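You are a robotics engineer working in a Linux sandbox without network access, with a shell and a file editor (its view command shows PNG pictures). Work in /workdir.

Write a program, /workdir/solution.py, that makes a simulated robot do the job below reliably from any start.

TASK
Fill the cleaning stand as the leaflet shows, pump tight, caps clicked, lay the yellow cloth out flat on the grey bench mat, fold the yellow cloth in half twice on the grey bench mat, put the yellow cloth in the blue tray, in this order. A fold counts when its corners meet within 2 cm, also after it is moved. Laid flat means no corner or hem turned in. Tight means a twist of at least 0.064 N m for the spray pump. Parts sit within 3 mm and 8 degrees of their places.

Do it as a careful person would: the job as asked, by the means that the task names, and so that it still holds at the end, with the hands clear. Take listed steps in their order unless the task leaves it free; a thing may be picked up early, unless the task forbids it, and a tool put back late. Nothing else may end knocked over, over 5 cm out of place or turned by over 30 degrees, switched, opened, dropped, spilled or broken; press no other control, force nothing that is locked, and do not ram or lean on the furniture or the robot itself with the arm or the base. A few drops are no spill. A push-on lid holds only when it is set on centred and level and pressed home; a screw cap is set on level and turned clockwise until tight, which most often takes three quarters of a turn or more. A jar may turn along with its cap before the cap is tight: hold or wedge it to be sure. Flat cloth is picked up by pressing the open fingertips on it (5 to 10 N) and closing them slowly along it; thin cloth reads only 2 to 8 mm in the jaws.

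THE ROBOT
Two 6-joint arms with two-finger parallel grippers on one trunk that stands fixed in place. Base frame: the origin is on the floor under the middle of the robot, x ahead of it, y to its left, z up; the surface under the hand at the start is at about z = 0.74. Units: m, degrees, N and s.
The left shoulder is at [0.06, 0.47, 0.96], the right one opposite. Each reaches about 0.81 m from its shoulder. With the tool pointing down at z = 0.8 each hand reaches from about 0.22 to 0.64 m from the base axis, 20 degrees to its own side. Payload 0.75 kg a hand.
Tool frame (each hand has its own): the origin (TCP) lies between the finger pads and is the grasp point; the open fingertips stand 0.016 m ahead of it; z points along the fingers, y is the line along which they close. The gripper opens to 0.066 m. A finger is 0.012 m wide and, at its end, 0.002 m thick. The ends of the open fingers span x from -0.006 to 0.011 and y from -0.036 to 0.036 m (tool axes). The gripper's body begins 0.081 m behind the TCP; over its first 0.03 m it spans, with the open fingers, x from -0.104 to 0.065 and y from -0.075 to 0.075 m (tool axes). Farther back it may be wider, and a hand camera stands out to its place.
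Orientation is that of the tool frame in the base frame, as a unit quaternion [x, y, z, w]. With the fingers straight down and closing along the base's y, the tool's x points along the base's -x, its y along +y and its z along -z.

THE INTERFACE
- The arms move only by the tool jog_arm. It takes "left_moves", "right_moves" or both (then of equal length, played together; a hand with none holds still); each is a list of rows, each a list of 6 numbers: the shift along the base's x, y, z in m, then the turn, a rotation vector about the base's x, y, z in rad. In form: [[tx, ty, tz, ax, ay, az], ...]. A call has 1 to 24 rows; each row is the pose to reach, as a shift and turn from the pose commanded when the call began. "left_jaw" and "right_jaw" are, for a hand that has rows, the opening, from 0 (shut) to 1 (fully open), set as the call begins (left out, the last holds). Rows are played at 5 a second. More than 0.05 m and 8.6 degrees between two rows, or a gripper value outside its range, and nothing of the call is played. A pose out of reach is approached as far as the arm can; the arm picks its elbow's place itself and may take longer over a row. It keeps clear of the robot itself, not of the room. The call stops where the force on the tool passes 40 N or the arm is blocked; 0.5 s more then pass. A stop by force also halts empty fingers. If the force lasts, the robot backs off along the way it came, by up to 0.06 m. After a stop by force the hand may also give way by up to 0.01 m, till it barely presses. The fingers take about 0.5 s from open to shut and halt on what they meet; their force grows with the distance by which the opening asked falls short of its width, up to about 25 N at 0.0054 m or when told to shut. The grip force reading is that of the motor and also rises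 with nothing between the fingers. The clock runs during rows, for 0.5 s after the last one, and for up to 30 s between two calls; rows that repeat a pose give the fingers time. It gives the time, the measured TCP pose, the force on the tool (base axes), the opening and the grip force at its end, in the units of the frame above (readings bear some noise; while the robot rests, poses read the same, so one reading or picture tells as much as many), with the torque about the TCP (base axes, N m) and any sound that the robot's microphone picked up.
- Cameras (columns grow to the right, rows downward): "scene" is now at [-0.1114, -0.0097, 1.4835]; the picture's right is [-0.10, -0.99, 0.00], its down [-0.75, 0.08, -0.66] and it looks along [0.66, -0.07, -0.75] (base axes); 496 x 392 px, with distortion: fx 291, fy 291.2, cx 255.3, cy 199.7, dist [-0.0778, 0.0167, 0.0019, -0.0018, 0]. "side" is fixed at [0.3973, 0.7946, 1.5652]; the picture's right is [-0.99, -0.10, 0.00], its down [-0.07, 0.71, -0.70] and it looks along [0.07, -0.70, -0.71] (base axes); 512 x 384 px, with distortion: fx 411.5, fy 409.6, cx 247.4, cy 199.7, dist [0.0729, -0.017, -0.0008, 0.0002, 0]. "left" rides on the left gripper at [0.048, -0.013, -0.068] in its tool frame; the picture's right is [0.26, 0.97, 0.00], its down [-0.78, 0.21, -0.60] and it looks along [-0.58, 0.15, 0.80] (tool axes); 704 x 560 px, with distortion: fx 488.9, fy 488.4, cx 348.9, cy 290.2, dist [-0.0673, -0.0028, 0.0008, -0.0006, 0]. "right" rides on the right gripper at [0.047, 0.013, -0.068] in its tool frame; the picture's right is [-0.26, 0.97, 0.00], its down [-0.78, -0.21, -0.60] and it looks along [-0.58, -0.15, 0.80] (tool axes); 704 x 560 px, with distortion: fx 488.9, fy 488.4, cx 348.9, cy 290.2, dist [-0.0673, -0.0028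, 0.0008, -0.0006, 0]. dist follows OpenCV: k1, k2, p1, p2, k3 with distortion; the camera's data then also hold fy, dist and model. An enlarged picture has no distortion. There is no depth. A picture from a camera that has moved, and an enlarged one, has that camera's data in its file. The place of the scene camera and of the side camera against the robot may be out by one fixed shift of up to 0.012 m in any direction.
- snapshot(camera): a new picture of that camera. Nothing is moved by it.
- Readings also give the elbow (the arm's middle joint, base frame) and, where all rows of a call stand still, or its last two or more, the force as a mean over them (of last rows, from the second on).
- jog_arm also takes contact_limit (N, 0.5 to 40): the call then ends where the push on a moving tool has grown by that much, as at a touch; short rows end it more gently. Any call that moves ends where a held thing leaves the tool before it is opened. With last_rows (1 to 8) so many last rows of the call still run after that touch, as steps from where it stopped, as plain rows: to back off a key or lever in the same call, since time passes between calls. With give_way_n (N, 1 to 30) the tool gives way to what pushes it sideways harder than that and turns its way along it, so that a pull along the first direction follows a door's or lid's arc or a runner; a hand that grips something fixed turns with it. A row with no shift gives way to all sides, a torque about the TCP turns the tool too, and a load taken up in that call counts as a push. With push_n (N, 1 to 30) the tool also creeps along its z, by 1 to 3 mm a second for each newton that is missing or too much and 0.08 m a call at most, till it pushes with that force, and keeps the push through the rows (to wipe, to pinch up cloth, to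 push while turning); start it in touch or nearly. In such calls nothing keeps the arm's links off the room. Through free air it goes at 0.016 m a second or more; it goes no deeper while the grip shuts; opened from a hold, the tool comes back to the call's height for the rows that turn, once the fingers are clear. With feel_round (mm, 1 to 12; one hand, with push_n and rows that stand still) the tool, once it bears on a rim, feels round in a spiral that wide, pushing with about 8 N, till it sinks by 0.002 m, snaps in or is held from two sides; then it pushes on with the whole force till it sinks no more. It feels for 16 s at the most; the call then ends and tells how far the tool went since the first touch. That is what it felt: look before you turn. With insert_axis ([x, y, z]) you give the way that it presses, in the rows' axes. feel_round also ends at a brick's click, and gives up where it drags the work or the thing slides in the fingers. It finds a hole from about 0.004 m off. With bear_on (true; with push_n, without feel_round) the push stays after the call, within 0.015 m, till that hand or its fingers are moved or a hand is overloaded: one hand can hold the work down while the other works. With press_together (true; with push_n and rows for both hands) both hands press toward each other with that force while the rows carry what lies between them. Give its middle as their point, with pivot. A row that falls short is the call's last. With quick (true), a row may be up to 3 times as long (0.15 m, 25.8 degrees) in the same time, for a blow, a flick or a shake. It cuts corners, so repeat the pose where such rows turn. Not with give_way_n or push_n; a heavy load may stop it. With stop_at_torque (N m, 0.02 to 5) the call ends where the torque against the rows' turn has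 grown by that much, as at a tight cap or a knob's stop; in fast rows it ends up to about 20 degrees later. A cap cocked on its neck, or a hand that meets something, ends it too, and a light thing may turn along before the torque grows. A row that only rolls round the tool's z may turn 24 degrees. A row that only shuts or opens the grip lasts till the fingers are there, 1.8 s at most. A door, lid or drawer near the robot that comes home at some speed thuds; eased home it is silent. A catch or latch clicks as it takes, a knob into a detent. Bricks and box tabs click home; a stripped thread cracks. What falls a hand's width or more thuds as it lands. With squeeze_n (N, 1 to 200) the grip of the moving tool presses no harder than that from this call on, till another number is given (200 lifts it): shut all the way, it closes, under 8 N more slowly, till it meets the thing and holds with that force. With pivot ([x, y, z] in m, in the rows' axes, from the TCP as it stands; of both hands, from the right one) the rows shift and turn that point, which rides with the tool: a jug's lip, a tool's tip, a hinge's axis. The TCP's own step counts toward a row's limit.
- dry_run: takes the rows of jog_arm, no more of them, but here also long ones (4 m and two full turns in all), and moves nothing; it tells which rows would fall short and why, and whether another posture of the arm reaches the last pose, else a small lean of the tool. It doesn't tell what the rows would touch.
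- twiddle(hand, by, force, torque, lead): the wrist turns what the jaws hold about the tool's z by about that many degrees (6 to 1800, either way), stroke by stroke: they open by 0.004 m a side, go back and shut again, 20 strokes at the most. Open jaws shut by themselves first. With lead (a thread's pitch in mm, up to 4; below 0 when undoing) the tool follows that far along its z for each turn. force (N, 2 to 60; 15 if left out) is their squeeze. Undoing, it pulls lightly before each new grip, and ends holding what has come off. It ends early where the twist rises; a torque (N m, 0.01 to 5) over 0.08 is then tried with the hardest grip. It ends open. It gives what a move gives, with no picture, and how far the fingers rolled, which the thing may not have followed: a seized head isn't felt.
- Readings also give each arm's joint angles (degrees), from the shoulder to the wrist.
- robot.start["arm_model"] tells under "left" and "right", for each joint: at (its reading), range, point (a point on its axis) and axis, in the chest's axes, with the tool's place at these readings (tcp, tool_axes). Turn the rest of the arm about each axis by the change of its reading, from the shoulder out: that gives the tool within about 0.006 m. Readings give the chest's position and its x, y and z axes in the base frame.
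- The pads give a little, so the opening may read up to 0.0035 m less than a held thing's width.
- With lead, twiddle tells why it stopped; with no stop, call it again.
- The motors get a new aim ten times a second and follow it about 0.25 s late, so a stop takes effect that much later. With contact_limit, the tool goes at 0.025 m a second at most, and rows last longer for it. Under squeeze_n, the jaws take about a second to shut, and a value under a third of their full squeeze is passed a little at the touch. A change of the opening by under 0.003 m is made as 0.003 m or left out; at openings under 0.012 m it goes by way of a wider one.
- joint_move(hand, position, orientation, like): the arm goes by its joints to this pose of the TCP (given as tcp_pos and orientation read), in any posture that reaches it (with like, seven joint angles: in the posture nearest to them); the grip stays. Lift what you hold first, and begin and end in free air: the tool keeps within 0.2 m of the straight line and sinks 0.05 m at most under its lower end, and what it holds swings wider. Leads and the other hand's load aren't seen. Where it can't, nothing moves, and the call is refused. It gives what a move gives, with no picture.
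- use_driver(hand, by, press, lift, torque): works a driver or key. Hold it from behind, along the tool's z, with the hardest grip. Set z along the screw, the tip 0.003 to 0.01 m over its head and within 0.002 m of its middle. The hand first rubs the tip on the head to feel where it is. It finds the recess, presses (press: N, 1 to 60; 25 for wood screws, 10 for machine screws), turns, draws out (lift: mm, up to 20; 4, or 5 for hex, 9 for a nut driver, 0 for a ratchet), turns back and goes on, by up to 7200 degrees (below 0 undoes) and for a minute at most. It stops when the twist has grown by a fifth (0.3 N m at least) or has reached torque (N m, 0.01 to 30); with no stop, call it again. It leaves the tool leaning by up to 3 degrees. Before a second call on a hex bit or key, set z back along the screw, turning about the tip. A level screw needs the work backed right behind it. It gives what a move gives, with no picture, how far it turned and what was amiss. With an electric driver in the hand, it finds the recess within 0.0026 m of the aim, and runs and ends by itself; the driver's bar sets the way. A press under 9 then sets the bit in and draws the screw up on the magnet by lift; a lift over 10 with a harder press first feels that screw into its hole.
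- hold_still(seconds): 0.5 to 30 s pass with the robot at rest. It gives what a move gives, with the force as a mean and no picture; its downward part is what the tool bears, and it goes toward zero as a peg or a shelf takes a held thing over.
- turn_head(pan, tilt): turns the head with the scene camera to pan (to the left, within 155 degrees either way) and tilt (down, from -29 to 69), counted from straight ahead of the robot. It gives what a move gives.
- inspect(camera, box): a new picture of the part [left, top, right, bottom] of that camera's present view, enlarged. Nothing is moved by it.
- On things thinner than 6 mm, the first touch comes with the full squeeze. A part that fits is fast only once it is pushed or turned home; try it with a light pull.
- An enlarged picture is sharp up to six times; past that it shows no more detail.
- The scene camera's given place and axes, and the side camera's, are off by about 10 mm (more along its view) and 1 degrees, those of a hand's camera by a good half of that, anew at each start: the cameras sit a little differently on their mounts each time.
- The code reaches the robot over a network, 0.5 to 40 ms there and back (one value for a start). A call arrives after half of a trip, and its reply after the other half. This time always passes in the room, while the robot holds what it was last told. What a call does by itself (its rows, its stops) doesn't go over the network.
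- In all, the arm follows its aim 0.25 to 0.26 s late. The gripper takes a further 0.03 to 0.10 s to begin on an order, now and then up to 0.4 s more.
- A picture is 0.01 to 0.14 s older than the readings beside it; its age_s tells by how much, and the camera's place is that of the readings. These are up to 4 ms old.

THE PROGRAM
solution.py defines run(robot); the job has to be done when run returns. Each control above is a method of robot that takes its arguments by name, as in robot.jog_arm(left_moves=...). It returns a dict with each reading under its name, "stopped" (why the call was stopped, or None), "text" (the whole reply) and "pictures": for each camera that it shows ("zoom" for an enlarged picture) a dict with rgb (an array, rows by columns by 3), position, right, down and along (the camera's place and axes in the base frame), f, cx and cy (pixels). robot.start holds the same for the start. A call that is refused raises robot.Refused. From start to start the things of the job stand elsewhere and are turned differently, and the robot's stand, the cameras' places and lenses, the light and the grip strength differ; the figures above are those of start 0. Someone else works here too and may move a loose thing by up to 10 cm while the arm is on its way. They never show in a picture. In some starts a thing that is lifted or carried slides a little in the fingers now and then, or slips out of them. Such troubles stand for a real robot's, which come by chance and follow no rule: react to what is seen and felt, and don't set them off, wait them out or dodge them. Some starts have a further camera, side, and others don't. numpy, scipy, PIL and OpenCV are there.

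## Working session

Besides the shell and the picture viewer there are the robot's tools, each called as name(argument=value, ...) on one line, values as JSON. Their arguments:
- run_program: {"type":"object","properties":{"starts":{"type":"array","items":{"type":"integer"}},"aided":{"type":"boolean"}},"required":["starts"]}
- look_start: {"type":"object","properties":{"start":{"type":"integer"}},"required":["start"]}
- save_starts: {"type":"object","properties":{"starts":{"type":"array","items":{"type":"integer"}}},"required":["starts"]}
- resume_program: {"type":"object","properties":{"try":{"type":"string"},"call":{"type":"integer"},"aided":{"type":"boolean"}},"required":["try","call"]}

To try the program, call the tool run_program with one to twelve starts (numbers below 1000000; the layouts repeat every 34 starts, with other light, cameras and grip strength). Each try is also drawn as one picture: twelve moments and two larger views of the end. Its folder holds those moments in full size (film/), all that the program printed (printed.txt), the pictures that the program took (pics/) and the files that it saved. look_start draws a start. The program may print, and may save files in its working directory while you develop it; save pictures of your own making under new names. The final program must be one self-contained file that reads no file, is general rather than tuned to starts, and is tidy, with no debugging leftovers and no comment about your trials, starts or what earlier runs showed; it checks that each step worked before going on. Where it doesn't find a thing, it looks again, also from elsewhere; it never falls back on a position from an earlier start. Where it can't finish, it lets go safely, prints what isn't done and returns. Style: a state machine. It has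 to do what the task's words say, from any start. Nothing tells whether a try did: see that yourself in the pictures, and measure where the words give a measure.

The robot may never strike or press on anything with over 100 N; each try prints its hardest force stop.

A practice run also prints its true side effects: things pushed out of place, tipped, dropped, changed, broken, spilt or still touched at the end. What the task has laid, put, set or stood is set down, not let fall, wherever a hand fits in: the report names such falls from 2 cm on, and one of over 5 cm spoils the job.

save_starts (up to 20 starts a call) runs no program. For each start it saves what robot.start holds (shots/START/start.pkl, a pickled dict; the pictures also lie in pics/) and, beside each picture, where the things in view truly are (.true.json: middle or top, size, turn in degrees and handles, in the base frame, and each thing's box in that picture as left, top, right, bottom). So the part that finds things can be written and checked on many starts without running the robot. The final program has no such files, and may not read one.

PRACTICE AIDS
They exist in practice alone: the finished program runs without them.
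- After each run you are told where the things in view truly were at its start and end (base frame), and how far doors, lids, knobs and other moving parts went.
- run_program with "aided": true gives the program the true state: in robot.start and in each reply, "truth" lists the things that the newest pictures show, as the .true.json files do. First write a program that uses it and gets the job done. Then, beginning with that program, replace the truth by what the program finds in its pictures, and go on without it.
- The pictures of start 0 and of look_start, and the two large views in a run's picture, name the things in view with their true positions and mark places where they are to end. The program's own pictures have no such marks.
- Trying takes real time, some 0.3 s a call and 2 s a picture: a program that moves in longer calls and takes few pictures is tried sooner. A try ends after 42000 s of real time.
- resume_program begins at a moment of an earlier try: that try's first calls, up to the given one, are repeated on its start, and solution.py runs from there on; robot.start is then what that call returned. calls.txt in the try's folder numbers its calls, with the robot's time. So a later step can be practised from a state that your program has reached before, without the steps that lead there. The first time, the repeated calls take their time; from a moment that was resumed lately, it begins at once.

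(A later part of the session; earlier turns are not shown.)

```bash
cd /workdir/dev; python3 t_tw.py 017 020 021 2>&1 | tail -45; python3 - <<'E'
from dv import *
from harness import read_log
L=read_log('/workdir/runs/021_start42')
for n,(name,e) in enumerate(L[:9]): print(n,name,str(e.get('text',''))[:420].replace('\n',' | '))
from t_plan import layout
np.set_printoptions(precision=0,suppress=True,linewidth=200)
for s in range(34):
    b,tr=layout(s); p=seat_of('spray bottle',b.things['stand']).p+UP*(0.02+0.0645+0.014+0.2)
    d=length(p-SHOULDER['left']); c=(d*d-UPPER_ARM**2-FOREARM**2)/(2*UPPER_ARM*FOREARM)
    print(s,(tr[:2]*1e3).round(),'d %.0f'%(d*1e3),'bend %.0f'%(np.arccos(min(c,1))/DEG),end=' | ')
E
```

```text
017_start102 x 604 lean 2 bend [37. 41.] F [11. 25.] dz 0.0 dxy 6.1 pump 718 bottle 10 zb [787. 790.] seat [22. 17.] cut 0 force 2 t 93
017_start141 x 546 lean 2 bend [61. 63.] F [11. 18.] dz -3.6 dxy 4.5 pump 623 bottle 23 zb [787. 788.] seat [23. 18.] cut 1 force 0 t 46
017_start192 x 552 lean 2 bend [27. 29.] F [17. 29.] dz -2.2 dxy 5.4 pump 857 bottle 150 zb [787. 792.] seat [23. 17.] cut 0 force 0 t 126
017_start62 x 539 lean 2 bend [57. 60.] F [11. 20.] dz -2.1 dxy 4.6 pump 748 bottle 60 zb [787. 789.] seat [23. 17.] cut 0 force 0 t 94
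017_start76 x 500 lean 2 bend [62. 64.] F [ 8. 17.] dz -3.1 dxy 5.7 pump 795 bottle 109 zb [787. 793.] seat [23. 17.] cut 0 force 0 t 94
017_start78 x 548 lean 2 bend [27. 45.] F [18. 37.] dz -3.0 dxy 5.0 pump 1127 bottle 422 zb [787. 792.] seat [23. 17.] cut 0 force 0 t 132
017_start83 x 547 lean 2 bend [53. 56.] F [10. 16.] dz -0.5 dxy 4.5 pump 742 bottle 29 zb [787. 789.] seat [23. 17.] cut 1 force 2 t 104
017_start93 x 545 lean 16 bend [25. 48.] F [26. 37.] dz 0.9 dxy 4.6 pump 1578 bottle 884 zb [787. 793.] seat [23. 17.] cut 2 force 4 t 294
020_start110 x 499 lean 2 bend [62. 64.] F [ 8. 20.] dz -2.6 dxy 5.5 pump 769 bottle 71 zb [787. 789.] seat [23. 17.] cut 0 force 0 t 100
020_start139 x 545 lean 2 bend [54. 57.] F [12. 19.] dz -0.2 dxy 4.9 pump 765 bottle 52 zb [787. 790.] seat [23. 17.] cut 0 force 0 t 94
020_start148 x 546 lean 8 bend [57. 76.] F [23. 33.] dz -1.2 dxy 4.8 pump 758 bottle 40 zb [787. 788.] seat [23. 17.] cut 0 force 0 t 100
020_start161 x 545 lean 16 bend [23. 47.] F [26. 38.] dz -0.3 dxy 4.5 pump 1234 bottle 544 zb [787. 792.] seat [23. 17.] cut 2 force 4 t 204
020_start175 x 546 lean 2 bend [61. 63.] F [ 9. 22.] dz -2.3 dxy 5.1 pump 784 bottle 94 zb [787. 789.] seat [23. 17.] cut 1 force 0 t 121
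020_start50 x 603 lean 8 bend [31. 44.] F [28. 37.] dz -1.9 dxy 3.9 pump 2302 bottle 1605 zb [788. 792.] seat [23. 17.] cut 5 force 10 t 372
020_start66 x 599 lean 2 bend [28. 31.] F [13. 24.] dz -2.9 dxy 5.4 pump 1034 bottle 295 zb [787. 794.] seat [26. 17.] cut 2 force 2 t 176
020_start96 x 540 lean 2 bend [57. 59.] F [12. 19.] dz 0.1 dxy 5.8 pump 788 bottle 72 zb [787. 793.] seat [23. 17.] cut 0 force 0 t 103
021_start112 x 549 lean 2 bend [26. 45.] F [16. 36.] dz -3.6 dxy 4.3 pump 1080 bottle 395 zb [787. 791.] seat [23. 17.] cut 1 force 4 t 151
021_start39 x 545 lean 2 bend [61. 63.] F [18. 35.] dz -2.1 dxy 4.7 pump 1357 bottle 667 zb [787. 793.] seat [23. 17.] cut 6 force 6 t 253
021_start62 x 539 lean 2 bend [57. 60.] F [18. 33.] dz -1.2 dxy 4.1 pump 2284 bottle 1595 zb [787. 791.] seat [23. 17.] cut 8 force 10 t 406
021_start66 x 601 lean 2 bend [28. 32.] F [18. 39.] dz -3.0 dxy 4.7 pump 1764 bottle 1046 zb [787. 792.] seat [23. 17.] cut 2 force 2 t 333
021_start87 x 553 lean 2 bend [52. 54.] F [20. 36.] dz 1.5 dxy 6.3 pump 943 bottle 253 zb [787. 788.] seat [23. 17.] cut 12 force 10 t 340
021_start91 x 557 lean 2 bend [62. 64.] F [19. 35.] dz -1.2 dxy 5.4 pump 1111 bottle 422 zb [787. 788.] seat [23. 17.] cut 6 force 2 t 226
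021_start97 x 549 lean 2 bend [30. 33.] F [23. 39.] dz -2.7 dxy 3.9 pump 2868 bottle 2148 zb [787. 791.] seat [23. 17.] cut 6 force 12 t 506
0 start t: 0.0 | left_tcp_pos: [0.3492, 0.0553, 0.9904] | left_orientation: [0.001, 1.0, 0.006, -0.004] | left_contact_force: [0.2, -0.3, 0.1] | left_wrist_torque: [-0.05, -0.03, 0.0] | left_grip_width: 0.066 | left_grasp_force: 0.1 | left_joint angles: [55.1, 31.8, 0.0, 56.9, 0.1, 92.2, 54.9] | left_elbow: [0.1797, 0.299, 1.1842] | right_tcp_pos: [0.309, -0.1741, 1.0835] | right_orientation: [0.0, 1.0, -0.005, -0.003] | right_contact_force: [0.3
1 joint_move t: 2.4 | left_tcp_pos: [0.2201, 0.5599, 1.051] | left_orientation: [0.003, 1.0, 0.0, 0.001] | left_contact_force: [6.8, 2.8, 5.6] | left_wrist_torque: [-0.06, 0.25, 0.03] | left_grip_width: 0.066 | left_grasp_force: 0.0 | left_joint angles: [-29.3, -33.6, 0.0, 122.2, 0.0, 91.4, -29.7] | left_elbow: [-0.042, 0.4132, 1.2429] | right_tcp_pos: [0.3091, -0.1739, 1.0836] | right_orientation: [0.0, 1.0, -0.004, -0.003] | right_contact_force: [-1
2 joint_move t: 4.4 | left_tcp_pos: [0.2189, 0.5604, 1.0502] | left_orientation: [0.002, 1.0, 0.0, 0.001] | left_contact_force: [5.9, 2.2, 3.6] | left_wrist_torque: [-0.04, 0.21, 0.03] | left_grip_width: 0.066 | left_grasp_force: 0.1 | left_joint angles: [-29.7, -33.8, 0.0, 122.4, 0.0, 91.4, -30.0] | left_elbow: [-0.0421, 0.412, 1.242] | right_tcp_pos: [0.24, -0.5195, 1.0507] | right_orientation: [-0.001, 1.0, 0.0, 0.002] | right_contact_force: [6.8, 
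3 turn_head t: 5.5 | left_tcp_pos: [0.2189, 0.5604, 1.0501] | left_orientation: [0.002, 1.0, 0.0, 0.002] | left_contact_force: [5.5, 2.0, 3.7] | left_wrist_torque: [-0.16, 0.22, 0.03] | left_grip_width: 0.066 | left_grasp_force: 0.1 | left_joint angles: [-29.7, -33.8, 0.0, 122.4, 0.0, 91.3, -30.0] | left_elbow: [-0.0421, 0.412, 1.242] | right_tcp_pos: [0.2398, -0.5197, 1.0503] | right_orientation: [-0.001, 1.0, 0.0, 0.002] | right_contact_force: [7.8
4 snapshot taken
5 inspect 2.23 times; it has an f, cx and cy of its own
6 inspect 2.82 times; it has an f, cx and cy of its own
7 jog_arm t: 8.4 | left_tcp_pos: [0.1501, 0.5328, 1.0285] | left_orientation: [-0.464, 0.803, 0.31, -0.208] | left_contact_force: [1.5, 2.1, 3.4] | left_wrist_torque: [0.0, -0.24, -0.1] | left_grip_width: 0.066 | left_grasp_force: 0.2 | left_joint angles: [-0.5, -25.1, 0.0, 131.5, -19.7, 113.1, 58.3] | left_elbow: [-0.0141, 0.4689, 1.2571] | right_tcp_pos: [0.1047, -0.1516, 0.9661] | right_orientation: [0.001, 0.878, -0.45, -0.165] | right_contact_
8 jog_arm t: 10.7 | left_tcp_pos: [0.1949, 0.523, 1.0709] | left_orientation: [-0.461, 0.801, 0.315, -0.217] | left_contact_force: [-8.1, -1.2, -2.8] | left_wrist_torque: [-0.11, 0.26, 0.13] | left_grip_width: 0.066 | left_grasp_force: 0.0 | left_joint angles: [1.7, -17.4, 0.0, 117.4, -19.3, 121.0, 57.7] | left_elbow: [0.0268, 0.4711, 1.2638] | right_tcp_pos: [0.1046, -0.1511, 0.9661] | right_orientation: [0.001, 0.878, -0.45, -0.165] | right_conta
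0 [ 495. -332.] d 567 bend 41 | 1 [ 445. -282.] d 506 bend 67 | 2 [ 445. -432.] d 559 bend 45 | 3 [ 445. -382.] d 537 bend 55 | 4 [ 445. -382.] d 537 bend 55 | 5 [ 445. -332.] d 519 bend 62 | 6 [ 395. -332.] d 473 bend 77 | 7 [ 445. -432.] d 559 bend 45 | 8 [ 395. -432.] d 516 bend 63 | 9 [ 445. -382.] d 537 bend 55 | 10 [ 445. -482.] d 584 bend 31 | 11 [ 445. -482.] d 584 bend 31 | 12 [ 445. -282.] d 506 bend 67 | 13 [ 445. -382.] d 537 bend 55 | 14 [ 445. -382.] d 537 bend 55 | 15 [ 445. -382.] d 537 bend 55 | 16 [ 495. -382.] d 583 bend 32 | 17 [ 445. -382.] d 537 bend 55 | 18 [ 395. -432.] d 516 bend 63 | 19 [ 445. -382.] d 537 bend 55 | 20 [ 445. -382.] d 537 bend 55 | 21 [ 445. -282.] d 506 bend 67 | 22 [ 445. -482.] d 584 bend 31 | 23 [ 445. -282.] d 506 bend 67 | 24 [ 495. -330.] d 566 bend 42 | 25 [ 445. -532.] d 612 bend 0 | 26 [ 445. -382.] d 537 bend 55 | 27 [ 445. -332.] d 519 bend 62 | 28 [ 445. -382.] d 537 bend 55 | 29 [ 445. -480.] d 583 bend 32 | 30 [ 495. -382.] d 583 bend 32 | 31 [ 445. -380.] d 536 bend 55 | 32 [ 495. -382.] d 583 bend 32 | 33 [ 445. -282.] d 506 bend 67 | 
```

```bash
cd /workdir/dev; python3 - <<'E'
from dv import *
import pickle
pickle.dump(np.zeros(30),open('/tmp/z.pkl','wb'))
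R=Run('021_start42','/tmp/z.pkl'); v=masked(R,4); mat=find_mat([v]); print(CELLS[mat].min(0),CELLS[mat].max(0))
for s,p in likely_poses(FIXTURES['stand'][1],[v],mat,4): print(s,p.p)
im=bgr(v,2); c=CELLS[mat]; lo,hi=c.min(0),c.max(0); draw(im,v,[[lo[0],lo[1],TABLE],[hi[0],lo[1],TABLE],[hi[0],hi[1],TABLE],[lo[0],hi[1],TABLE]],closed=True,k=2); cv2.imwrite('/tmp/m.png',im)
E
```

```text
[ 0.16 -0.57  0.74] [0.76 0.3  0.74]
0.724039 [ 0.16 -0.46  0.74]
0.65839565 [0.46 0.13 0.74]
0.6543196 [ 0.16 -0.32  0.74]
0.6523686 [ 0.16 -0.35  0.74]
```

View /tmp/m.png

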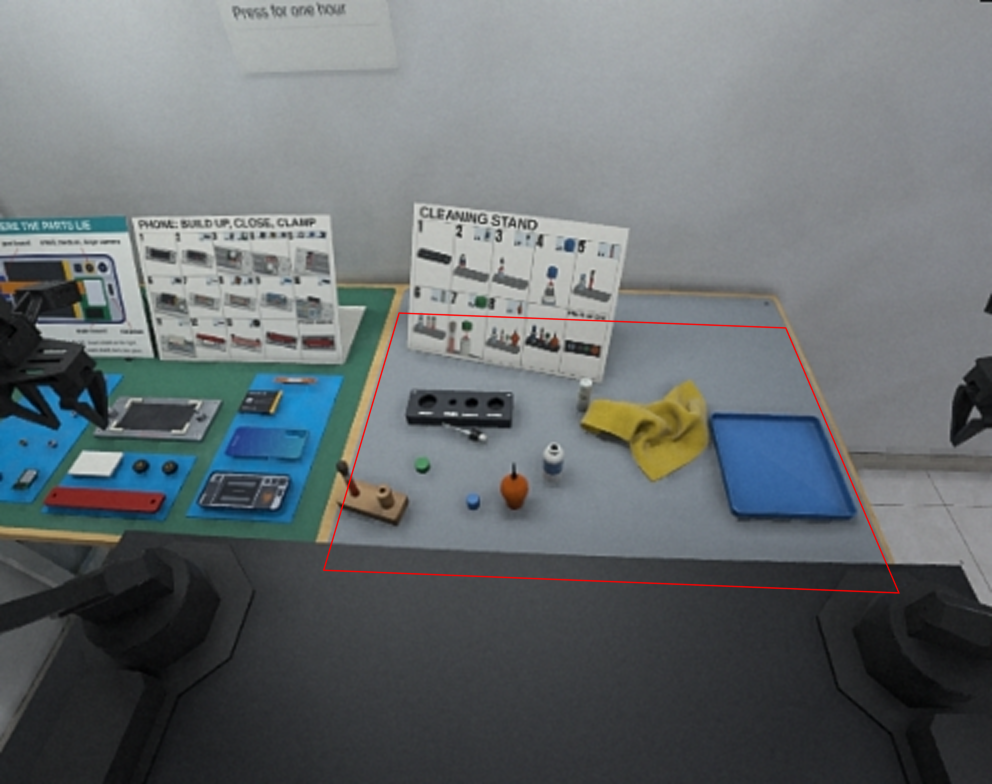

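```bash
cd /workdir/dev; cat > t_tw2.py <<'E'
import sys,glob,re
import numpy as np
np.set_printoptions(precision=2,suppress=True,linewidth=230)
for run in sys.argv[1:]:
  for d in sorted(glob.glob(f'/workdir/runs/{run}_start*')):
    N=open(d+'/notes.txt').read()
    rows=re.findall(r'twisted (\d+) (\S+) .*\n.*?TRUE twist.*?pump (\S+) bottle (\S+) rel \S+ z (\S+) (\S+)',N)
    if not rows: continue
    a=np.array(rows,float); rel=np.r_[0,np.cumsum(-((np.diff(a[:,2]-a[:,3])+180)%360-180))]; db=np.r_[0,-((np.diff(a[:,3])+180)%360-180)]
    left=rel[-1]-rel
    free=a[left>40,1]; s=''
    for k in np.flatnonzero(left<=40): s+=(' |' if a[k,0]<=a[k-1,0] else ' ')+'%d(%d,%d)'%(round(a[k,1]*100),left[k],db[k])
    print(d[14:],'rel %d'%rel[-1],'free',np.percentile(free,[10,50,90,100]),s[:330])
E
python3 t_tw2.py 017 020
```

```text
017_start102 rel 708 free [0.01 0.04 0.08 0.09]  |11(29,0) 19(4,0) 24(0,0) |14(0,1) 26(0,0) |11(1,2) 17(0,-2) 14(0,-1)
017_start141 rel 600 free [0.02 0.06 0.11 0.12]  11(37,0) 1(0,3) 0(0,16)
017_start192 rel 707 free [0.02 0.05 0.09 0.14]  2(40,-1) |16(13,1) 11(6,6) 9(6,37) 15(0,5) 23(0,1) |6(0,17) 6(1,22) 2(0,16) 15(0,18) 10(0,3) 21(-1,1) 17(-1,0) |19(-1,6) 14(0,1)
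017_start62 rel 688 free [0.01 0.06 0.17 0.17]  11(28,0) 19(5,0) 29(0,3) |14(0,8) 24(0,0) |16(0,19) 25(0,6)
017_start76 rel 686 free [0.01 0.07 0.16 0.2 ]  6(28,3) 15(10,1) 25(7,0) |9(7,0) 22(5,0) 24(5,0) |9(5,17) 21(0,9) 20(0,0)
017_start78 rel 705 free [0.01 0.05 0.12 0.22]  |1(33,25) 3(28,23) 7(28,24) 12(27,23) 16(26,23) 23(22,14) |4(22,33) 8(22,25) 3(22,26) 15(20,24) 19(11,6) |3(10,0) 4(7,21) 11(4,19) 15(2,17) 11(0,1) 21(0,1) 17(0,0)
017_start83 rel 713 free [0.02 0.08 0.14 0.32]  12(22,3) 10(9,7) 7(4,0) |16(22,-2) 23(11,0) |12(11,15) 19(6,5) 28(0,0)
017_start93 rel 694 free [0.03 0.07 0.14 0.16]  2(30,10) 16(20,25) 19(15,0) |18(7,3) 7(0,9) 4(0,24) 11(0,24) 21(0,20) 21(0,1) |16(0,7) 6(0,15) 1(0,25) 12(0,20) 14(0,15) 13(0,1) 12(0,0) |15(0,2) 4(0,14) 4(0,24) 8(0,23) 14(0,8) 20(0,2) |4(0,15) 5(0,21) 6(0,24) 7(0,22) 19(0,11) 24(0,15) |15(-1,4) 10(0,6) 2(0,24) -2(1,23) 7(0,17) 19(0,5) |21(0,10) 8(0,5) 3(0,22) 7(0,20) 18(-1,19
020_start110 rel 698 free [-0.    0.05  0.13  0.17]  12(34,-1) 31(0,3) 17(0,1) |10(0,7) 25(0,20) 22(-1,-1) |8(0,13) 12(0,16) 24(0,0) 28(0,-1)
020_start139 rel 713 free [0.   0.04 0.1  0.14]  15(14,1) 14(6,2) |15(5,4) 29(0,0) |13(0,17) 24(0,10) 31(0,0)
020_start148 rel 718 free [0.01 0.1  0.16 0.18]  |12(34,0) 19(11,0) 21(11,0) |24(9,12) 18(0,1)
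020_start161 rel 690 free [0.02 0.07 0.17 0.18]  7(40,11) 16(18,13) 25(6,0) |11(6,17) 3(6,22) 4(6,23) 11(6,22) 25(0,10) 26(-1,11) |16(-1,9) 3(0,17) 4(0,24) 12(0,22) 20(0,19) 19(-1,0) |16(-1,8) 6(0,18) 1(0,23) 9(0,23) 24(0,20) 17(0,0)
020_start175 rel 690 free [-0.    0.07  0.12  0.13]  23(7,-2) 19(1,1) |12(0,7) 16(0,0) 18(0,0) |20(0,4) 12(0,2) 19(0,0) |7(0,8) 18(0,15) 18(0,0)
020_start50 rel 697 free [-0.01  0.04  0.11  0.16]  11(21,11) |6(21,34) 2(21,41) 0(21,39) 2(21,40) |18(0,5) 2(0,16) -1(0,39) 8(-1,38) 23(0,24) |1(0,47) 1(0,39) 15(0,36) 10(0,4) 14(0,20) |2(-1,44) -2(0,40) 25(0,36) 26(0,-1) |6(0,17) 8(0,23) 4(0,28) 3(0,26) 2(0,22) 6(0,23) 14(0,14) |0(0,21) 17(0,6) 19(0,0) |7(0,17) 3(0,25) -2(0,24) 5(0,24) 2(0,23) 5(0,23) 16(0,16) |5(0,26) 1(0,53)
020_start66 rel 739 free [0.01 0.04 0.11 0.19]  |23(-1,4) 5(0,15) 12(0,39) 18(-1,32) 24(0,3) |19(0,-4) 20(0,7) |23(0,-5) 0(0,2) 6(-1,11) 3(0,26) 10(0,16) 13(0,7) 28(0,2) |23(-1,7) 19(0,1)
020_start96 rel 716 free [-0.04  0.06  0.1   0.12]  8(37,0) 20(1,0) 21(1,1) |14(1,10) 20(1,5) 27(1,0) |2(0,17) 6(1,25) 21(1,19) 21(0,0)
```

```bash
cd /workdir/dev; cat > /tmp/t.py <<'E'
import sys,glob,re
sys.path.insert(0,'/workdir/dev')
from dv import *
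np.set_printoptions(precision=1,suppress=True,linewidth=230)
out=[]
for run in ('017','020'):
  for d in sorted(glob.glob(f'/workdir/runs/{run}_start*')):
    N=open(d+'/notes.txt').read()
    rows=re.findall(r'\[(\d+) \d+s\]   twisted (\d+) (\S+) .*\n.*?TRUE twist.*?pump (\S+) bottle (\S+) rel \S+ z (\S+) (\S+) tilt (\S+) (\S+)',N)
    if not rows: continue
    R=Run(d.split('/')[-1]); a=np.array(rows,float); rel=np.r_[0,np.cumsum(-((np.diff(a[:,3]-a[:,4])+180)%360-180))]; db=np.r_[0,-((np.diff(a[:,4])+180)%360-180)]
    dp=np.r_[0,-((np.diff(a[:,3])+180)%360-180)]
    for k in range(1,len(a)):
        n=int(a[k,0]); T=R.tool(n,'left'); o=unit(at_height(T.p-SHOULDER['left'],0)); ang=wrap(bearing(T.R[:,1])-bearing(o))/DEG
        F=np.array(R.L[n][1]['left_contact_force']); J=jacobian('left',R.q[n]['left']); tau=J.T@np.r_[F,R.L[n][1]['left_wrist_torque']]
        out.append((ang,rel[-1]-rel[k],db[k],dp[k],a[k,2],a[k,8],angle_between(T.R[:,2],-UP)/DEG,a[k,1]>a[k-1,1],*tau))
o=np.array(out)
for lo in range(-180,180,30):
    m=(o[:,0]>=lo)&(o[:,0]<lo+30)&(o[:,7]>0)&(o[:,6]<6); h=m&(o[:,1]<30)
    if m.sum(): print(lo,m.sum(),'bottle tilt',np.percentile(o[m,5],[10,50,90]),'tau',np.median(o[m,8:],0),'home n',h.sum(),'db',np.percentile(o[h,2],[25,50,75]) if h.any() else '')
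E
python3 /tmp/t.py
```

```text
-180 24 bottle tilt [4.  4.5 5.7] tau [ 1.1  0.7  1.7  0.2  0.6 -0.2] home n 16 db [-0. -0.  0.]
-150 12 bottle tilt [4. 4. 5.] tau [ 1.5  0.7  1.4  0.4  0.2 -0.2] home n 11 db [ 1.   5.  12.5]
-90 20 bottle tilt [3.9 4.  5.1] tau [ 1.3  0.3 -3.   0.7 -2.8  0. ] home n 1 db [16. 16. 16.]
-60 11 bottle tilt [4. 4. 5.] tau [ 0.9  1.  -2.   0.5 -1.8 -0. ] home n 1 db [3. 3. 3.]
-30 17 bottle tilt [4. 5. 6.] tau [ 0.5 -0.4 -3.   0.2 -2.  -0. ] home n 0 db 
0 48 bottle tilt [3. 4. 5.] tau [-1.  -4.5 -3.9 -0.3 -1.  -0.1] home n 12 db [-0.   1.   2.2]
30 41 bottle tilt [3. 4. 5.] tau [-1.5 -5.7 -3.  -0.5 -0.1 -0. ] home n 8 db [ 3.   6.5 11. ]
60 36 bottle tilt [1. 4. 5.] tau [-1.5 -2.4 -0.9 -0.7  0.7 -0.1] home n 12 db [17.8 23.5 26. ]
90 30 bottle tilt [3.  4.  5.1] tau [-1.3 -0.9  1.1 -0.8  1.4 -0.1] home n 11 db [ 3.  11.  21.5]
120 35 bottle tilt [4. 5. 6.] tau [-1.2 -0.2  1.2 -0.7  0.9 -0.1] home n 13 db [0. 1. 1.]
150 25 bottle tilt [2. 5. 6.] tau [ 0.1  0.   0.9 -0.2  0.3 -0.1] home n 5 db [-1. -1.  0.]
```

```bash
cd /workdir/dev; cat > /tmp/fix1.py <<'E'
import sys; sys.path.insert(0,'/workdir/dev')
from ed import *
# A: frame height
sub('p30','''    They are found by bundle adjustment from features that the pictures share, together with
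    the outline of each hand's own fingers.
''','''    They are found by bundle adjustment from features that the pictures share, together with
    the outline of each hand's own fingers. Rise is by how much all heights come out too great.
''')
sub('p30','''        self.landmarks = np.zeros((0, 3))

    def offsets(self, hand):
        return self.values[self.START[hand]:][:6]
''','''        self.rise = 0.0
        self.landmarks = np.zeros((0, 3))

    def offsets(self, hand):
        return self.values[self.START[hand]:][:6]

    def tool_pose(self, hand, q):
        """Where the tool truly is at these joint readings."""
        return forward(hand, q + self.offsets(hand)).shifted(-UP * self.rise)

    def joints_for(self, hand, pose):
        """The joint readings at which the tool truly has this pose."""
        return inverse(hand, pose.shifted(UP * self.rise)) - self.offsets(hand)
''')
sub('p30','''        if camera == "scene":
            return basis.nudged(own)
        return forward(camera, basis + own) * self.mount(camera, values)
''','''        pose = basis.nudged(own) if camera == "scene" else forward(camera, basis + own) * self.mount(camera, values)
        return pose.shifted(-UP * self.rise)
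''')
sub('p40','return forward(self.hand, self.q + self.calibration.offsets(self.hand))','return self.calibration.tool_pose(self.hand, self.q)')
sub('p40','q = inverse(self.hand, pose) - self.calibration.offsets(self.hand)','q = self.calibration.joints_for(self.hand, pose)')
sub('p40','        hide_pieces(view, pieces)','        hide_pieces(view, [piece - UP * self.calibration.rise for piece in pieces])')
sub('p85','forward(hand, inverse(hand, poses[hand]) - self.cell.calibration.offsets(hand))','forward(hand, self.cell.calibration.joints_for(hand, poses[hand]))')
sub('p65','''                raise Trouble(f"the {name} is not in sight")

''','''                raise Trouble(f"the {name} is not in sight")
        self.level()

    def level(self):
        """Correct all heights so that the upright things stand on the bench."""
        rise = np.median([thing.pose.p[2] - TABLE for name, thing in self.things.items()
                          if name not in ("leaflet", "post", "dust brush") and thing.pose.R[2, 2] > 0.9])
        self.cell.calibration.rise += rise
        for thing in self.things.values():
            thing.pose = thing.pose.shifted(-UP * rise)

''')
# C
sub('p65','''PLATFORM_EDGE = np.array([0.178, 0.862])  # x and z of the upper front edge of the robot's body
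''','')
sub('p20','''FINGERTIP = np''','''PLATFORM_EDGE = np.array([0.178, 0.862])  # x and z of the upper front edge of the robot's body
FINGERTIP = np''')
sub('p60','''    """The cells of the grey mat, with what stands on it."""
    grey = (votes(views, CELLS, 0, 0, "grey") > 0.5).astype(np.uint8)
''','''    """The cells of the grey mat, with what stands on it, as far as the robot's body does not hide them."""
    grey = ((votes(views, CELLS, 0, 0, "grey") > 0.5) & (CELLS[..., 0] > PLATFORM_EDGE[0] + 0.05)).astype(np.uint8)
''')
sub('p65','''        guesses = likely_poses(FIXTURES["stand"][1], [wide], find_mat([wide]), 1)
        if not guesses:
            raise Trouble("the stand is not in sight")
        stand = guesses[0][1].p + UP * 0.03
''','''        guess = search(*FIXTURES["stand"], [wide], find_mat([wide]))[2]
        if not guess:
            raise Trouble("the stand is not in sight")
        stand = at_height(guess.pose.p, TABLE + 0.03)
''')
sub('p65','''looking_at(hand, [min(target[0], 0.62) + x, y, z], yaw''','''looking_at(hand, [np.clip(target[0], 0.47, 0.62) + x, y, z], yaw''')
sub('p65','''        rest = rest[(rest[:, 2] < TABLE + 0.18) | (self.things["leaflet"].distance(rest) < 0.05)]
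''','''        if "leaflet" in self.things:
            rest = rest[(rest[:, 2] < TABLE + 0.18) | (self.things["leaflet"].distance(rest) < 0.05)]
''')
# E
sub('p20','''FINGER_SECTIONS = np.array([[16.3, -2, 9, 2], [-10, -11.5, 13, 14.5], [-45, -24, 19, 26], [-77, -22, 18, 22]]) * MM
''','''# Sections through a finger: z, least and greatest x, thickness, and how far out it stands when the gripper is shut.
FINGER_SECTIONS = np.array([[16.3, -2, 9, 2, 0], [-10, -11.5, 13, 14.5, 0], [-45, -24, 21, 26, 36], [-77, -22, 18, 22, 36]]) * MM
''')
sub('p20','''    return [np.array([[x, side * (width / 2 + y), z] for z, *xs, thick in FINGER_SECTIONS[k:k + 2]
                      for x in xs for y in (0, thick)]) for k in range(3) for side in (-1, 1)]''','''    return [np.array([[x, side * y, z] for z, *xs, thick, shut in FINGER_SECTIONS[k:k + 2] for x in xs
                      for y in (width / 2, max(width / 2 + thick, shut))]) for k in range(3) for side in (-1, 1)]''')
sub('p20','enumerate(finger_pieces(0.002))','enumerate(finger_pieces(JAW_SPAN))')
sub('p20','[0, width / 2 - 0.001, 0])','[0, (width - JAW_SPAN) / 2, 0])')
# B
sub('p70','''    """Finds grips and routes that the arms can reach and that keep clear of the things."""

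    def __init__(self, bench):
        self.bench = bench
''','''    """Finds grips and routes that the arms can reach and that keep clear of the things.

    With more boldness, costlier grips get their turn, so that one that has failed is not tried over and over.
    """

    def __init__(self, bench):
        self.bench, self.chance, self.boldness = bench, np.random.default_rng(0), 0.0

    def whim(self):
        return self.boldness * self.chance.uniform(0, 40)
''')
sub('p70','tools = [(cost + posture_cost(hand, tool), tool) for cost, tool in tools if tool.R[2, 2] < -0.3 and all(','tools = [(cost + posture_cost(hand, tool) + self.whim(), tool) for cost, tool in tools if tool.R[2, 2] < -0.3 and all(')
sub('p70','''            limit = (best.cost if best else worst) - cost
''','''            cost += self.whim()
            limit = (best.cost if best else worst) - cost
''')
sub('p90','''        self.transfer, direct = fitter.plan(self.name)
''','''        fitter.planner.boldness = ramp(self.tries["mount", self.name], 2, 6)
        self.transfer, direct = fitter.plan(self.name)
''')
sub('p75','if direct and direct.cost < 90:','if direct and direct.cost < 90 + 30 * self.planner.boldness:')
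# D
sub('p40','''    def pushing(self, force):''','''    def resting(self):
        """The aims that keep the arm where it is, with no load on the joints' friction."""
        return self.q - self.give(self.q)[0]

    def pushing(self, force):''')
sub('p40','arm.aim, arm.anchored = arm.q - arm.give(arm.q)[0], False','arm.aim, arm.anchored = arm.resting(), False')
sub('p75','THREAD_TRAVEL, BOTTLE_PLAY = 0.0035, 0.006','THREAD_TURNS, THREAD_TRAVEL, BOTTLE_PLAY = 740 * DEG, 0.0035, 0.006')
sub('p75','self.wedge, self.thread_started, self.stuck = 9, False, 0.0','self.wedge, self.turned, self.stuck = 8, 0.0, 0.0')
cut('p75','    def screwing_stroke(self):','    def shake_off(self):','''    def screwing_stroke(self, grip):
        """The longest clockwise run of tool poses over the pump's collar that is clear; they lean where the arm falls short."""
        collar, runs = self.bench.things["spray pump"].point(grip.height), []
        for lean in (0, 3, 6, 9):
            leaning = turn(np.cross(UP, unit(at_height(SHOULDER["left"] - collar, 0))) * lean * DEG)
            tools = [Pose(collar, leaning @ rot_z(-yaw)) * UNTURNED.shifted(-UP * grip.height) * grip.held.inverse()
                     for yaw in np.arange(0, 2 * np.pi, STROKE_STEP)]
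            clear = [all(within_reach("left", pose, 22 * DEG) and self.bench.arm_room(
                "left", pose, grip.opening(0.014), ["spray pump", "spray bottle"]) > 0.003
                for pose in (tool, tool * HOVER)) for tool in tools]
            for fits, run in itertools.groupby(zip(clear * 2, tools * 2), key=lambda pair: pair[0]):
                run = [tool for _, tool in run]
                if fits and len(run) > 7:
                    runs.append((len(run) - 3 * lean, run))
        if not runs:
            raise Trouble("the hand has no room to turn the pump")
        return max(runs, key=lambda run: run[0])[1]

    def wedging(self, q, collar):
        """How the joints have to be led aside at these angles, for one finger to jam the bottle in its hole.

        The shoulder and the elbow take no part: their friction holds them, and it would swamp the force reading.
        """
        tool, slopes = self.cell.calibration.tool_pose(self.hand, q), jacobian(self.hand, q)[:3]
        side, drift = unit(at_height(tool.R[:, 1], 0)), tool.world(collar) - self.arm.pose.world(collar)
        lead = COMPLIANCE * (self.wedge * side @ slopes) * [1, 0, 0, 1, 1, 0]
        lead[3:5] += np.linalg.lstsq(slopes[:2, 3:5], (side * BOTTLE_PLAY - drift)[:2], rcond=None)[0]
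        return lead

    def twist(self, grip, count):
        """Turn the held pump by the wrist, by that many steps or till it sticks; returns how many it made.

        To start the thread, the pump is pressed down, and at first not wedged.
        """
        arm, starting, done, stiff, free = self.arm, not self.turned, 0, 0, False
        rest = arm.aims_along([arm.pose.shifted(-UP * 0.002)])[0] + arm.pushing(-UP * 4) if starting else arm.resting()
        rolls = np.outer(np.arange(count), np.eye(6)[5]) * STROKE_STEP
        aims = [rest + roll + self.wedging(arm.q + roll, grip.held.world(UP * grip.height)) * (ramp(k, 6, 12) if starting else 1)
                for k, roll in enumerate(rolls)]
        while done < count and stiff < 2:
            rows = aims[done:done + (2 if stiff else 3 if self.stuck else 5)]
            stopped = self.cell.play({self.hand: rows})
            done, self.turned = done + len(rows), self.turned + len(rows) * STROKE_STEP
            if stopped or arm.width < 0.018:
                self.wedge *= 0.85 if stopped and "force" in stopped else 1
                self.shake_off()
                raise Trouble("the stroke was cut short")
            twist = -arm.torque @ forward(self.hand, arm.q).R[:, 2]
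            note("  twisted", done, "%.2f" % twist, (arm.pose.p - self.bench.things["spray pump"].point(0.0785)) * 1e3, arm.force, arm.width)
            probe("twist")
            stiff = stiff + 1 if twist > TIGHT_TWIST else 0
            free = free or done > 3 and not stiff
        self.stuck = np.clip(self.stuck + (stiff == 2) - 0.5 * free, 0, STUCK_STROKES - (self.turned < THREAD_TURNS))
        self.cell.play({self.hand: [rest + rolls[done - 1]]})
        return done

''')
cut('p75','''        grip, tools = self.screwing_stroke()''','''                self.let_go(grip.opening(0.014))''','''        grip = Grip("spray pump", 0, *COLLAR_GRIP)
        tools = self.screwing_stroke(grip)
        first = self.hover_over(grip, tools[0], 0.014)
        tools, before = [tool.shifted(first.p - tools[0].p) for tool in tools], self.turned
        while True:
            self.reach_round(grip, tools[0])
            self.close_on(grip, COLLAR_SQUEEZE)
            done = self.twist(grip, len(tools))
            self.shake_off()
            if self.stuck >= STUCK_STROKES or self.turned - before > TURN_BETWEEN_LOOKS * (1 + self.stuck):
''')
E
python3 /tmp/fix1.py; cat > /tmp/t.py <<'E'
import sys; sys.path.insert(0,'/workdir/dev')
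from dv import *
from t_plan import layout
import time
for s in range(34):
    b,tr=layout(s); F=Fitter(b)
    for n in ('spray bottle','spray pump'): b.things[n].pose=seat_of(n,b.things[MOUNTS[n][0]])
    t=time.time(); T=F.screwing_stroke(Grip("spray pump", 0, *COLLAR_GRIP)); q=np.array([inverse('left',x) for x in T])/DEG
    print(s,'n',len(T),'lean %.0f'%(angle_between(T[0].R[:,2],-UP)/DEG),'bend %.0f'%q[:,2].min(),'q6 %.0f %.0f'%(q[0,5],q[-1,5]),'%.1fs'%(time.time()-t),end=' | ')
E
python3 /tmp/t.py
```

```text
0 n 41 lean 0 bend 40 q6 -161 159 0.2s | 1 n 42 lean 0 bend 66 q6 -165 163 0.2s | 2 n 21 lean 0 bend 44 q6 4 164 0.2s | 3 n 41 lean 0 bend 54 q6 -160 160 0.2s | 4 n 41 lean 6 bend 63 q6 -160 160 0.2s | 5 n 42 lean 0 bend 61 q6 -162 165 0.2s | 6 n 42 lean 0 bend 77 q6 -164 163 0.2s | 7 n 42 lean 0 bend 44 q6 -164 164 0.3s | 8 n 41 lean 0 bend 62 q6 -159 161 0.2s | 9 n 41 lean 0 bend 54 q6 -160 160 0.2s | 10 n 37 lean 3 bend 37 q6 -145 143 0.2s | 11 n 37 lean 3 bend 37 q6 -145 143 0.2s | 12 n 42 lean 6 bend 73 q6 -165 163 0.2s | 13 n 41 lean 0 bend 54 q6 -160 160 0.2s | 14 n 41 lean 0 bend 54 q6 -160 160 0.2s | 15 n 41 lean 0 bend 54 q6 -160 160 0.2s | 16 n 39 lean 3 bend 37 q6 -150 154 0.2s | 17 n 41 lean 0 bend 54 q6 -160 160 0.2s | 18 n 41 lean 0 bend 62 q6 -159 161 0.2s | 19 n 41 lean 0 bend 54 q6 -160 160 0.3s | 20 n 41 lean 0 bend 54 q6 -160 160 0.2s | 21 n 42 lean 0 bend 66 q6 -165 163 0.2s | 22 n 37 lean 3 bend 37 q6 -145 143 0.2s | 23 n 42 lean 0 bend 66 q6 -165 163 0.2s | 24 n 41 lean 0 bend 41 q6 -161 159 0.2s | 25 n 38 lean 9 bend 33 q6 -149 147 0.1s | 26 n 41 lean 0 bend 54 q6 -160 160 0.3s | 27 n 42 lean 0 bend 61 q6 -162 165 0.2s | 28 n 41 lean 0 bend 54 q6 -160 160 0.2s | 29 n 39 lean 3 bend 37 q6 -152 151 0.2s | 30 n 39 lean 3 bend 37 q6 -150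 154 0.2s | 31 n 41 lean 0 bend 55 q6 -159 161 0.2s | 32 n 39 lean 3 bend 37 q6 -150 154 0.2s | 33 n 42 lean 0 bend 66 q6 -165 163 0.2s | 
```

```bash
cd /workdir/dev; python3 - <<'E'
from ed import *
sub('p75','''            clear = [all(within_reach("left", pose, 22 * DEG) and self.bench.arm_room(
                "left", pose, grip.opening(0.014), ["spray pump", "spray bottle"]) > 0.003
                for pose in (tool, tool * HOVER)) for tool in tools]
''','''            clear = [all(within_reach("left", pose, bend * DEG)
                         and self.bench.arm_room("left", pose, grip.opening(0.014), ["spray pump", "spray bottle"]) > 0.003
                         for pose, bend in ((tool, 24), (tool * HOVER, 14))) for tool in tools]
''')
sub('p75','len(run) - 3 * lean, run','len(run) - 5 * lean, run')
sub('p75','for lean in (0, 3, 6, 9):','for lean in range(0, 11, 2):')
E
python3 /tmp/t.py | tr '|' '\n' | grep -v 'n 4[12] lean 0' | tr '\n' '|'; echo; python3 tn.py 021_62 0 2000 'blower|Trouble|STATE (fetch|mount|search)|in hand|caught|  in ' | cut -c1-170 | tail -42
```

```text
 2 n 21 lean 0 bend 44 q6 4 164 0.3s | 4 n 21 lean 0 bend 54 q6 0 160 0.3s | 10 n 41 lean 2 bend 34 q6 -161 159 0.3s | 11 n 41 lean 2 bend 34 q6 -161 159 0.3s | 12 n 19 lean 0 bend 66 q6 19 163 0.4s | 16 n 41 lean 2 bend 35 q6 -158 162 0.4s | 22 n 41 lean 2 bend 34 q6 -161 159 0.3s | 25 n 42 lean 8 bend 30 q6 -165 163 0.2s | 29 n 41 lean 2 bend 35 q6 -161 159 0.4s | 30 n 41 lean 2 bend 35 q6 -158 162 0.4s | 32 n 41 lean 2 bend 35 q6 -158 162 0.4s | |
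[557 652s] caught [ 0.97 -0.71 5.41]
[560 654s] in hand 0.7433155080213903 [-0.09 0.97 0.07] 0.6775738143355026
[560 654s] Trouble in mount: the dust blower needs another grip.
[560 654s] STATE recover dust blower
[562 658s] in hand 0.7948717948717948 [-0.23 -0.16 2.02] 0.05208783089446158
[572 668s] STATE choose dust blower
[572 668s] STATE fetch dust blower
[574 672s] hover dust blower 0.9526315789473684 [ 0.11 0.12 -0.01]
[577 677s] STATE mount dust blower
[580 682s] in hand 0.9289340101522843 [-1.15 -0.43 0.38] 1.8895110706031737
[581 684s] caught [-0.36 -0.58 -0.7 ]
[582 686s] in [ 0.09 -4.53 7.83] -2.2000000000000006
[585 687s] in hand 0.5405521472392638 [ 11.01 -0.41 -10.99] 16.461529200104057
[585 687s] Trouble in mount: the dust blower needs another grip.
[585 687s] STATE recover dust blower
[587 692s] in hand 0.8828828828828829 [-0.19 0.1 0.14] 0.07917447918979492
[597 702s] STATE choose dust blower
[597 702s] STATE fetch dust blower
[599 705s] hover dust blower 0.9375 [-0.28 -0.5 0.13]
[602 710s] STATE mount dust blower
[605 715s] in hand 0.9043062200956937 [-0.24 0.74 0.15] 0.7434422019612854
[606 717s] caught [-3.53 -1.72 -8.16]
[607 719s] in [-0.6 -2.43 -0.85] -1.1999999999999997
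[611 721s] on seat dust blower 0.6713780918727915 0.873739
[611 721s] mounted dust blower 0.6713780918727915 [-0.28 1.79 9.74] 5.369922433725855
[611 721s] Trouble in mount: the dust blower does not sit right.
[611 721s] STATE recover dust blower
[618 730s] STATE choose dust blower
[618 730s] STATE fetch dust blower
[618 730s] STATE search dust blower
[638 748s] on seat dust blower 0.9011627906976745 0.9987275
[638 748s] STATE choose dust blower
[638 748s] STATE fetch dust blower
[640 753s] hover dust blower 0.9215686274509803 [ 1.22 -1.31 1.23]
[643 759s] STATE mount dust blower
[646 760s] in hand 0.8245614035087719 [ 0.36 -0.78 2.1 ] 1.5828261024010204
[647 763s] caught [-1.01 -4.12 2.02]
[650 764s] in hand 0.8553503184713376 [-6.39 -1.11 -5.71] 10.104923564144844
[650 764s] Trouble in mount: the dust blower needs another grip.
[650 764s] STATE finish dust blower
[653 774s] in hand 0.9047619047619048 [ 0.18 -0.35 0.41] 0.47566916612680127
[660 786s] Not done: mount the dust blower, lay the cloth out flat, fold the cloth, fold the cloth again, put the cloth in the tray.
```

```bash
cd /workdir/dev; python3 tn.py 021_62 505 612 | cut -c1-200 | head -70; cat t_ins3.py | head -30; cat t_acts.py | head -20
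```

```text
[505 582s] < jog_arm | stops so far: 5, the hardest at 40 N
[505 582s] width 12.8 13.4
[506 584s] < jog_arm | stops so far: 5, the hardest at 40 N
[506 584s] STATE mount dust brush
[507 588s] < jog_arm | stops so far: 5, the hardest at 40 N
[509 588s] sight 0.8481012658227848 0.9101941747572816 [ 0.63 -0.44 0.17] [-0.89 0.33 -0.73]
[509 588s] in hand 0.9274193548387096 [-1.52 0.02 -0.45] 0.6129529352419197
[509 588s] ranged [0.87 0.87] [ 0.03 -0.04 0.02]
[510 590s] < jog_arm | stops so far: 5, the hardest at 40 N
[510 590s] caught [ 0.26 0.19 -1.81]
[511 592s] < jog_arm | stops so far: 5, the hardest at 40 N
[511 592s] in [0.74 0.19 0.66] 0.0
[512 592s] < jog_arm | stops so far: 5, the hardest at 40 N
[513 594s] < jog_arm | stops so far: 5, the hardest at 40 N
[515 594s] on seat dust brush 0.8666666666666667 0.89313024
[515 594s] mounted dust brush 0.8666666666666667 [-0.16 0.61 3.51] 0.4264712411000518
[515 594s] TRUE dust brush ([0.549, 0.209, 0.8], 0, -138.0, [0.745, 0.855]) None
[515 594s] STATE choose dust brush
[515 594s] STATE fetch swab tube
[516 598s] < jog_arm | stops so far: 5, the hardest at 40 N
[517 598s] hover swab tube 0.8055555555555556 [ 0.16 -0.72 -0.6 ]
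[518 600s] < jog_arm | stops so far: 5, the hardest at 40 N
[518 600s] at [0.33 0.42 0.95]
[519 602s] < jog_arm | stops so far: 5, the hardest at 40 N
[519 602s] width 23.0 24.4
[520 603s] < jog_arm | stops so far: 5, the hardest at 40 N
[520 603s] STATE mount swab tube
[521 606s] < jog_arm | stops so far: 5, the hardest at 40 N
[523 606s] sight 0.7230769230769231 0.9111675126903553 [ 0.71 -0.21 0.24] [-0.72 0.2 -0.59]
[523 606s] in hand 0.8152173913043478 [-0.2 0.15 -0.68] 0.4216138008319213
[523 606s] ranged [0.67 0.75] [-0.02 0.39 1.89]
[524 608s] < jog_arm | stops so far: 5, the hardest at 40 N
[524 608s] caught [-0.61 0.32 -2.99]
[525 609s] < jog_arm | stops so far: 5, the hardest at 40 N
[525 609s] in [-0.55 0.23 -0.84] 0.0
[526 610s] < jog_arm | stops so far: 5, the hardest at 40 N
[527 612s] < jog_arm | stops so far: 5, the hardest at 40 N
[529 612s] on seat swab tube 0.6744186046511628 0.2015231
[529 612s] mounted swab tube 0.6744186046511628 [0.22 0.55 0.36] 0.8227728841044453
[529 612s] TRUE swab tube ([0.549, 0.173, 0.783], 0, 53.0, [0.745, 0.82]) None
[529 612s] STATE choose swab tube
[529 612s] STATE fetch green cap
[530 617s] < jog_arm | stops so far: 5, the hardest at 40 N
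[531 617s] hover green cap 0.937984496124031 [0.08 0.39 0.41]
[532 618s] < jog_arm | stops so far: 5, the hardest at 40 N
[532 618s] at [-0.87 0.08 0.27]
[533 620s] < jog_arm | stops so far: 5, the hardest at 40 N
[533 620s] width 24.299999999999997 25.2
[534 621s] < jog_arm | stops so far: 5, the hardest at 40 N
[534 621s] STATE mount green cap
[535 626s] < jog_arm | stops so far: 5, the hardest at 40 N
[537 626s] base 0.763265306122449
[537 626s] sight 0.8476190476190476 0.7692307692307693 [ 0.19 -0.52 -0.05] [-0.86 0.64 -0.69]
[537 626s] in hand 0.765625 [-0.81 -0.03 -0.12] 1.498984122971567
[537 626s] ranged [0.73 0.74] [ 0.29 -0.37 -0.11]
[538 628s] < jog_arm | stops so far: 5, the hardest at 40 N
[538 628s] caught [ 0.57 0.73 -1.74]
[539 628s] < jog_arm | heard: snap / stops so far: 5, the hardest at 40 N
[539 628s] in [ 0.65 -0.13 -0.58] 0.0
[540 629s] < jog_arm | stops so far: 5, the hardest at 40 N
[541 631s] < jog_arm | stops so far: 5, the hardest at 40 N
[543 631s] on seat green cap 0.6294820717131474 0.9797144
[543 631s] mounted green cap 0.6294820717131474 [-0.07 0.59 0.85] 0.6362403507499457
[543 631s] TRUE green cap ([0.549, 0.173, 0.819], 0, -61.0, [0.811, 0.827]) ([0.549, 0.173, 0.783], 0, 53.0, [0.745, 0.82])
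[543 631s] STATE choose green cap
[543 631s] STATE fetch dust blower
[544 634s] < jog_arm | stops so far: 5, the hardest at 40 N
[545 634s] hover dust blower 0.93717277486911 [ 0.1 -0.41 0.14]
[546 636s] < jog_arm | stops so far: 5, the hardest at 40 N
[546 636s] at [0.88 0.42 1.86]
import sys,re,glob,collections
from dv import *
S=collections.defaultdict(list); AT=[]
for d in sorted(sum((glob.glob(f'/workdir/runs/{r}_start*') for r in sys.argv[1:]),[])):
    L=open(d+'/notes.txt').read().replace('\n ',' ').split('\n'); R=Run(d.split('/')[-1]); name=None
    for l in L:
        m=re.match(r'\[(\d+) (\d+)s\] *(.*)',l)
        if not m: continue
        n,x=int(m.group(1)),m.group(3)
        if x.startswith('STATE mount'): name=x[12:]; n0=n
        elif x.startswith('at ['): AT.append(np.array(re.findall(r'[-\d.]+',x),float))
        elif x.startswith('in ['):
            a=R.L[n][1]['args']; h='left' if 'left_moves' in a else 'right'; T=R.T[n][name]; fin=R.T[-1][name]
            sl=(R.tool(n,h).local(np.array(T['centre']))-R.tool(n0,h).local(np.array(R.T[n0][name]['centre'])))*1e3
            S[name].append((round((R.w[n][h]-R.w[n0][h])*1e3,1),round(length(sl)),T['tilt'],round((T['centre'][2]-fin['centre'][2])*1e3),float(re.findall(r'[-\d.]+',x)[2])))
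print('at',np.mean(AT,0),np.std(AT,0))
for n,v in S.items():
    v=np.array(v); print(n,len(v),'dw',np.percentile(v[:,0],[0,10,50,100]),'slide',np.percentile(v[:,1],[50,90,100]),'tilt',np.percentile(v[:,2],[50,90,100]),'high',np.percentile(v[:,3],[50,90,100]),'z',np.percentile(v[:,4],[0,50,90,100]))
print(sorted(S['dust blower']))
"""montage of judge pictures with the chosen corners: t_acts.py RUN start[:n,n..] ..."""
import sys,re
from dv import *
ims=[];lab=[]
for a in sys.argv[2:]:
    s,_,ns=a.partition(':'); R=Run(f'{sys.argv[1]}_start{s}'); L=open(R.dir+'/notes.txt').read().replace('\n ',' ').split('\n')
    J=[int(re.match(r'\[(\d+)',l).group(1)) for l in L if 'TRUE judge' in l]
    for n in (map(int,ns.split(',')) if ns else J):
        v=R.view(n); k=0.0014; g=np.stack(np.meshgrid(0.30-np.arange(440)*k,0.70-np.arange(380)*k),-1)[...,::-1]; P=np.concatenate([g,np.full(g.shape[:2]+(1,),0.744)],-1)
        w=R.view(n-1); im=sample(bgr(w),w.project(P)); px=v.project(P); ok=v.shows(px); im[ok]=sample(bgr(v),px)[ok]
        pt=lambda p:(int((0.30-p[1])/k),int((0.70-p[0])/k))
        for i,c in enumerate(R.T[n]['yellow cloth']['own_corners']): cv2.putText(im,str(i),(pt(c)[0]-4,pt(c)[1]+4),0,0.45,(255,0,0),1)
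        for l in L:
            if l.startswith('[%d '%n) and 'ACTION' in l:
                for x,y in re.findall(r'\[ *([-\d.]+) *, *([-\d.]+) *\]',l): cv2.circle(im,pt((float(x),float(y))),9,(0,0,255),1)
        ims.append(im); lab.append(f'{s}:{n}')
cv2.imwrite('/tmp/m.png',mont(ims,min(6,len(ims)),270,lab))
```

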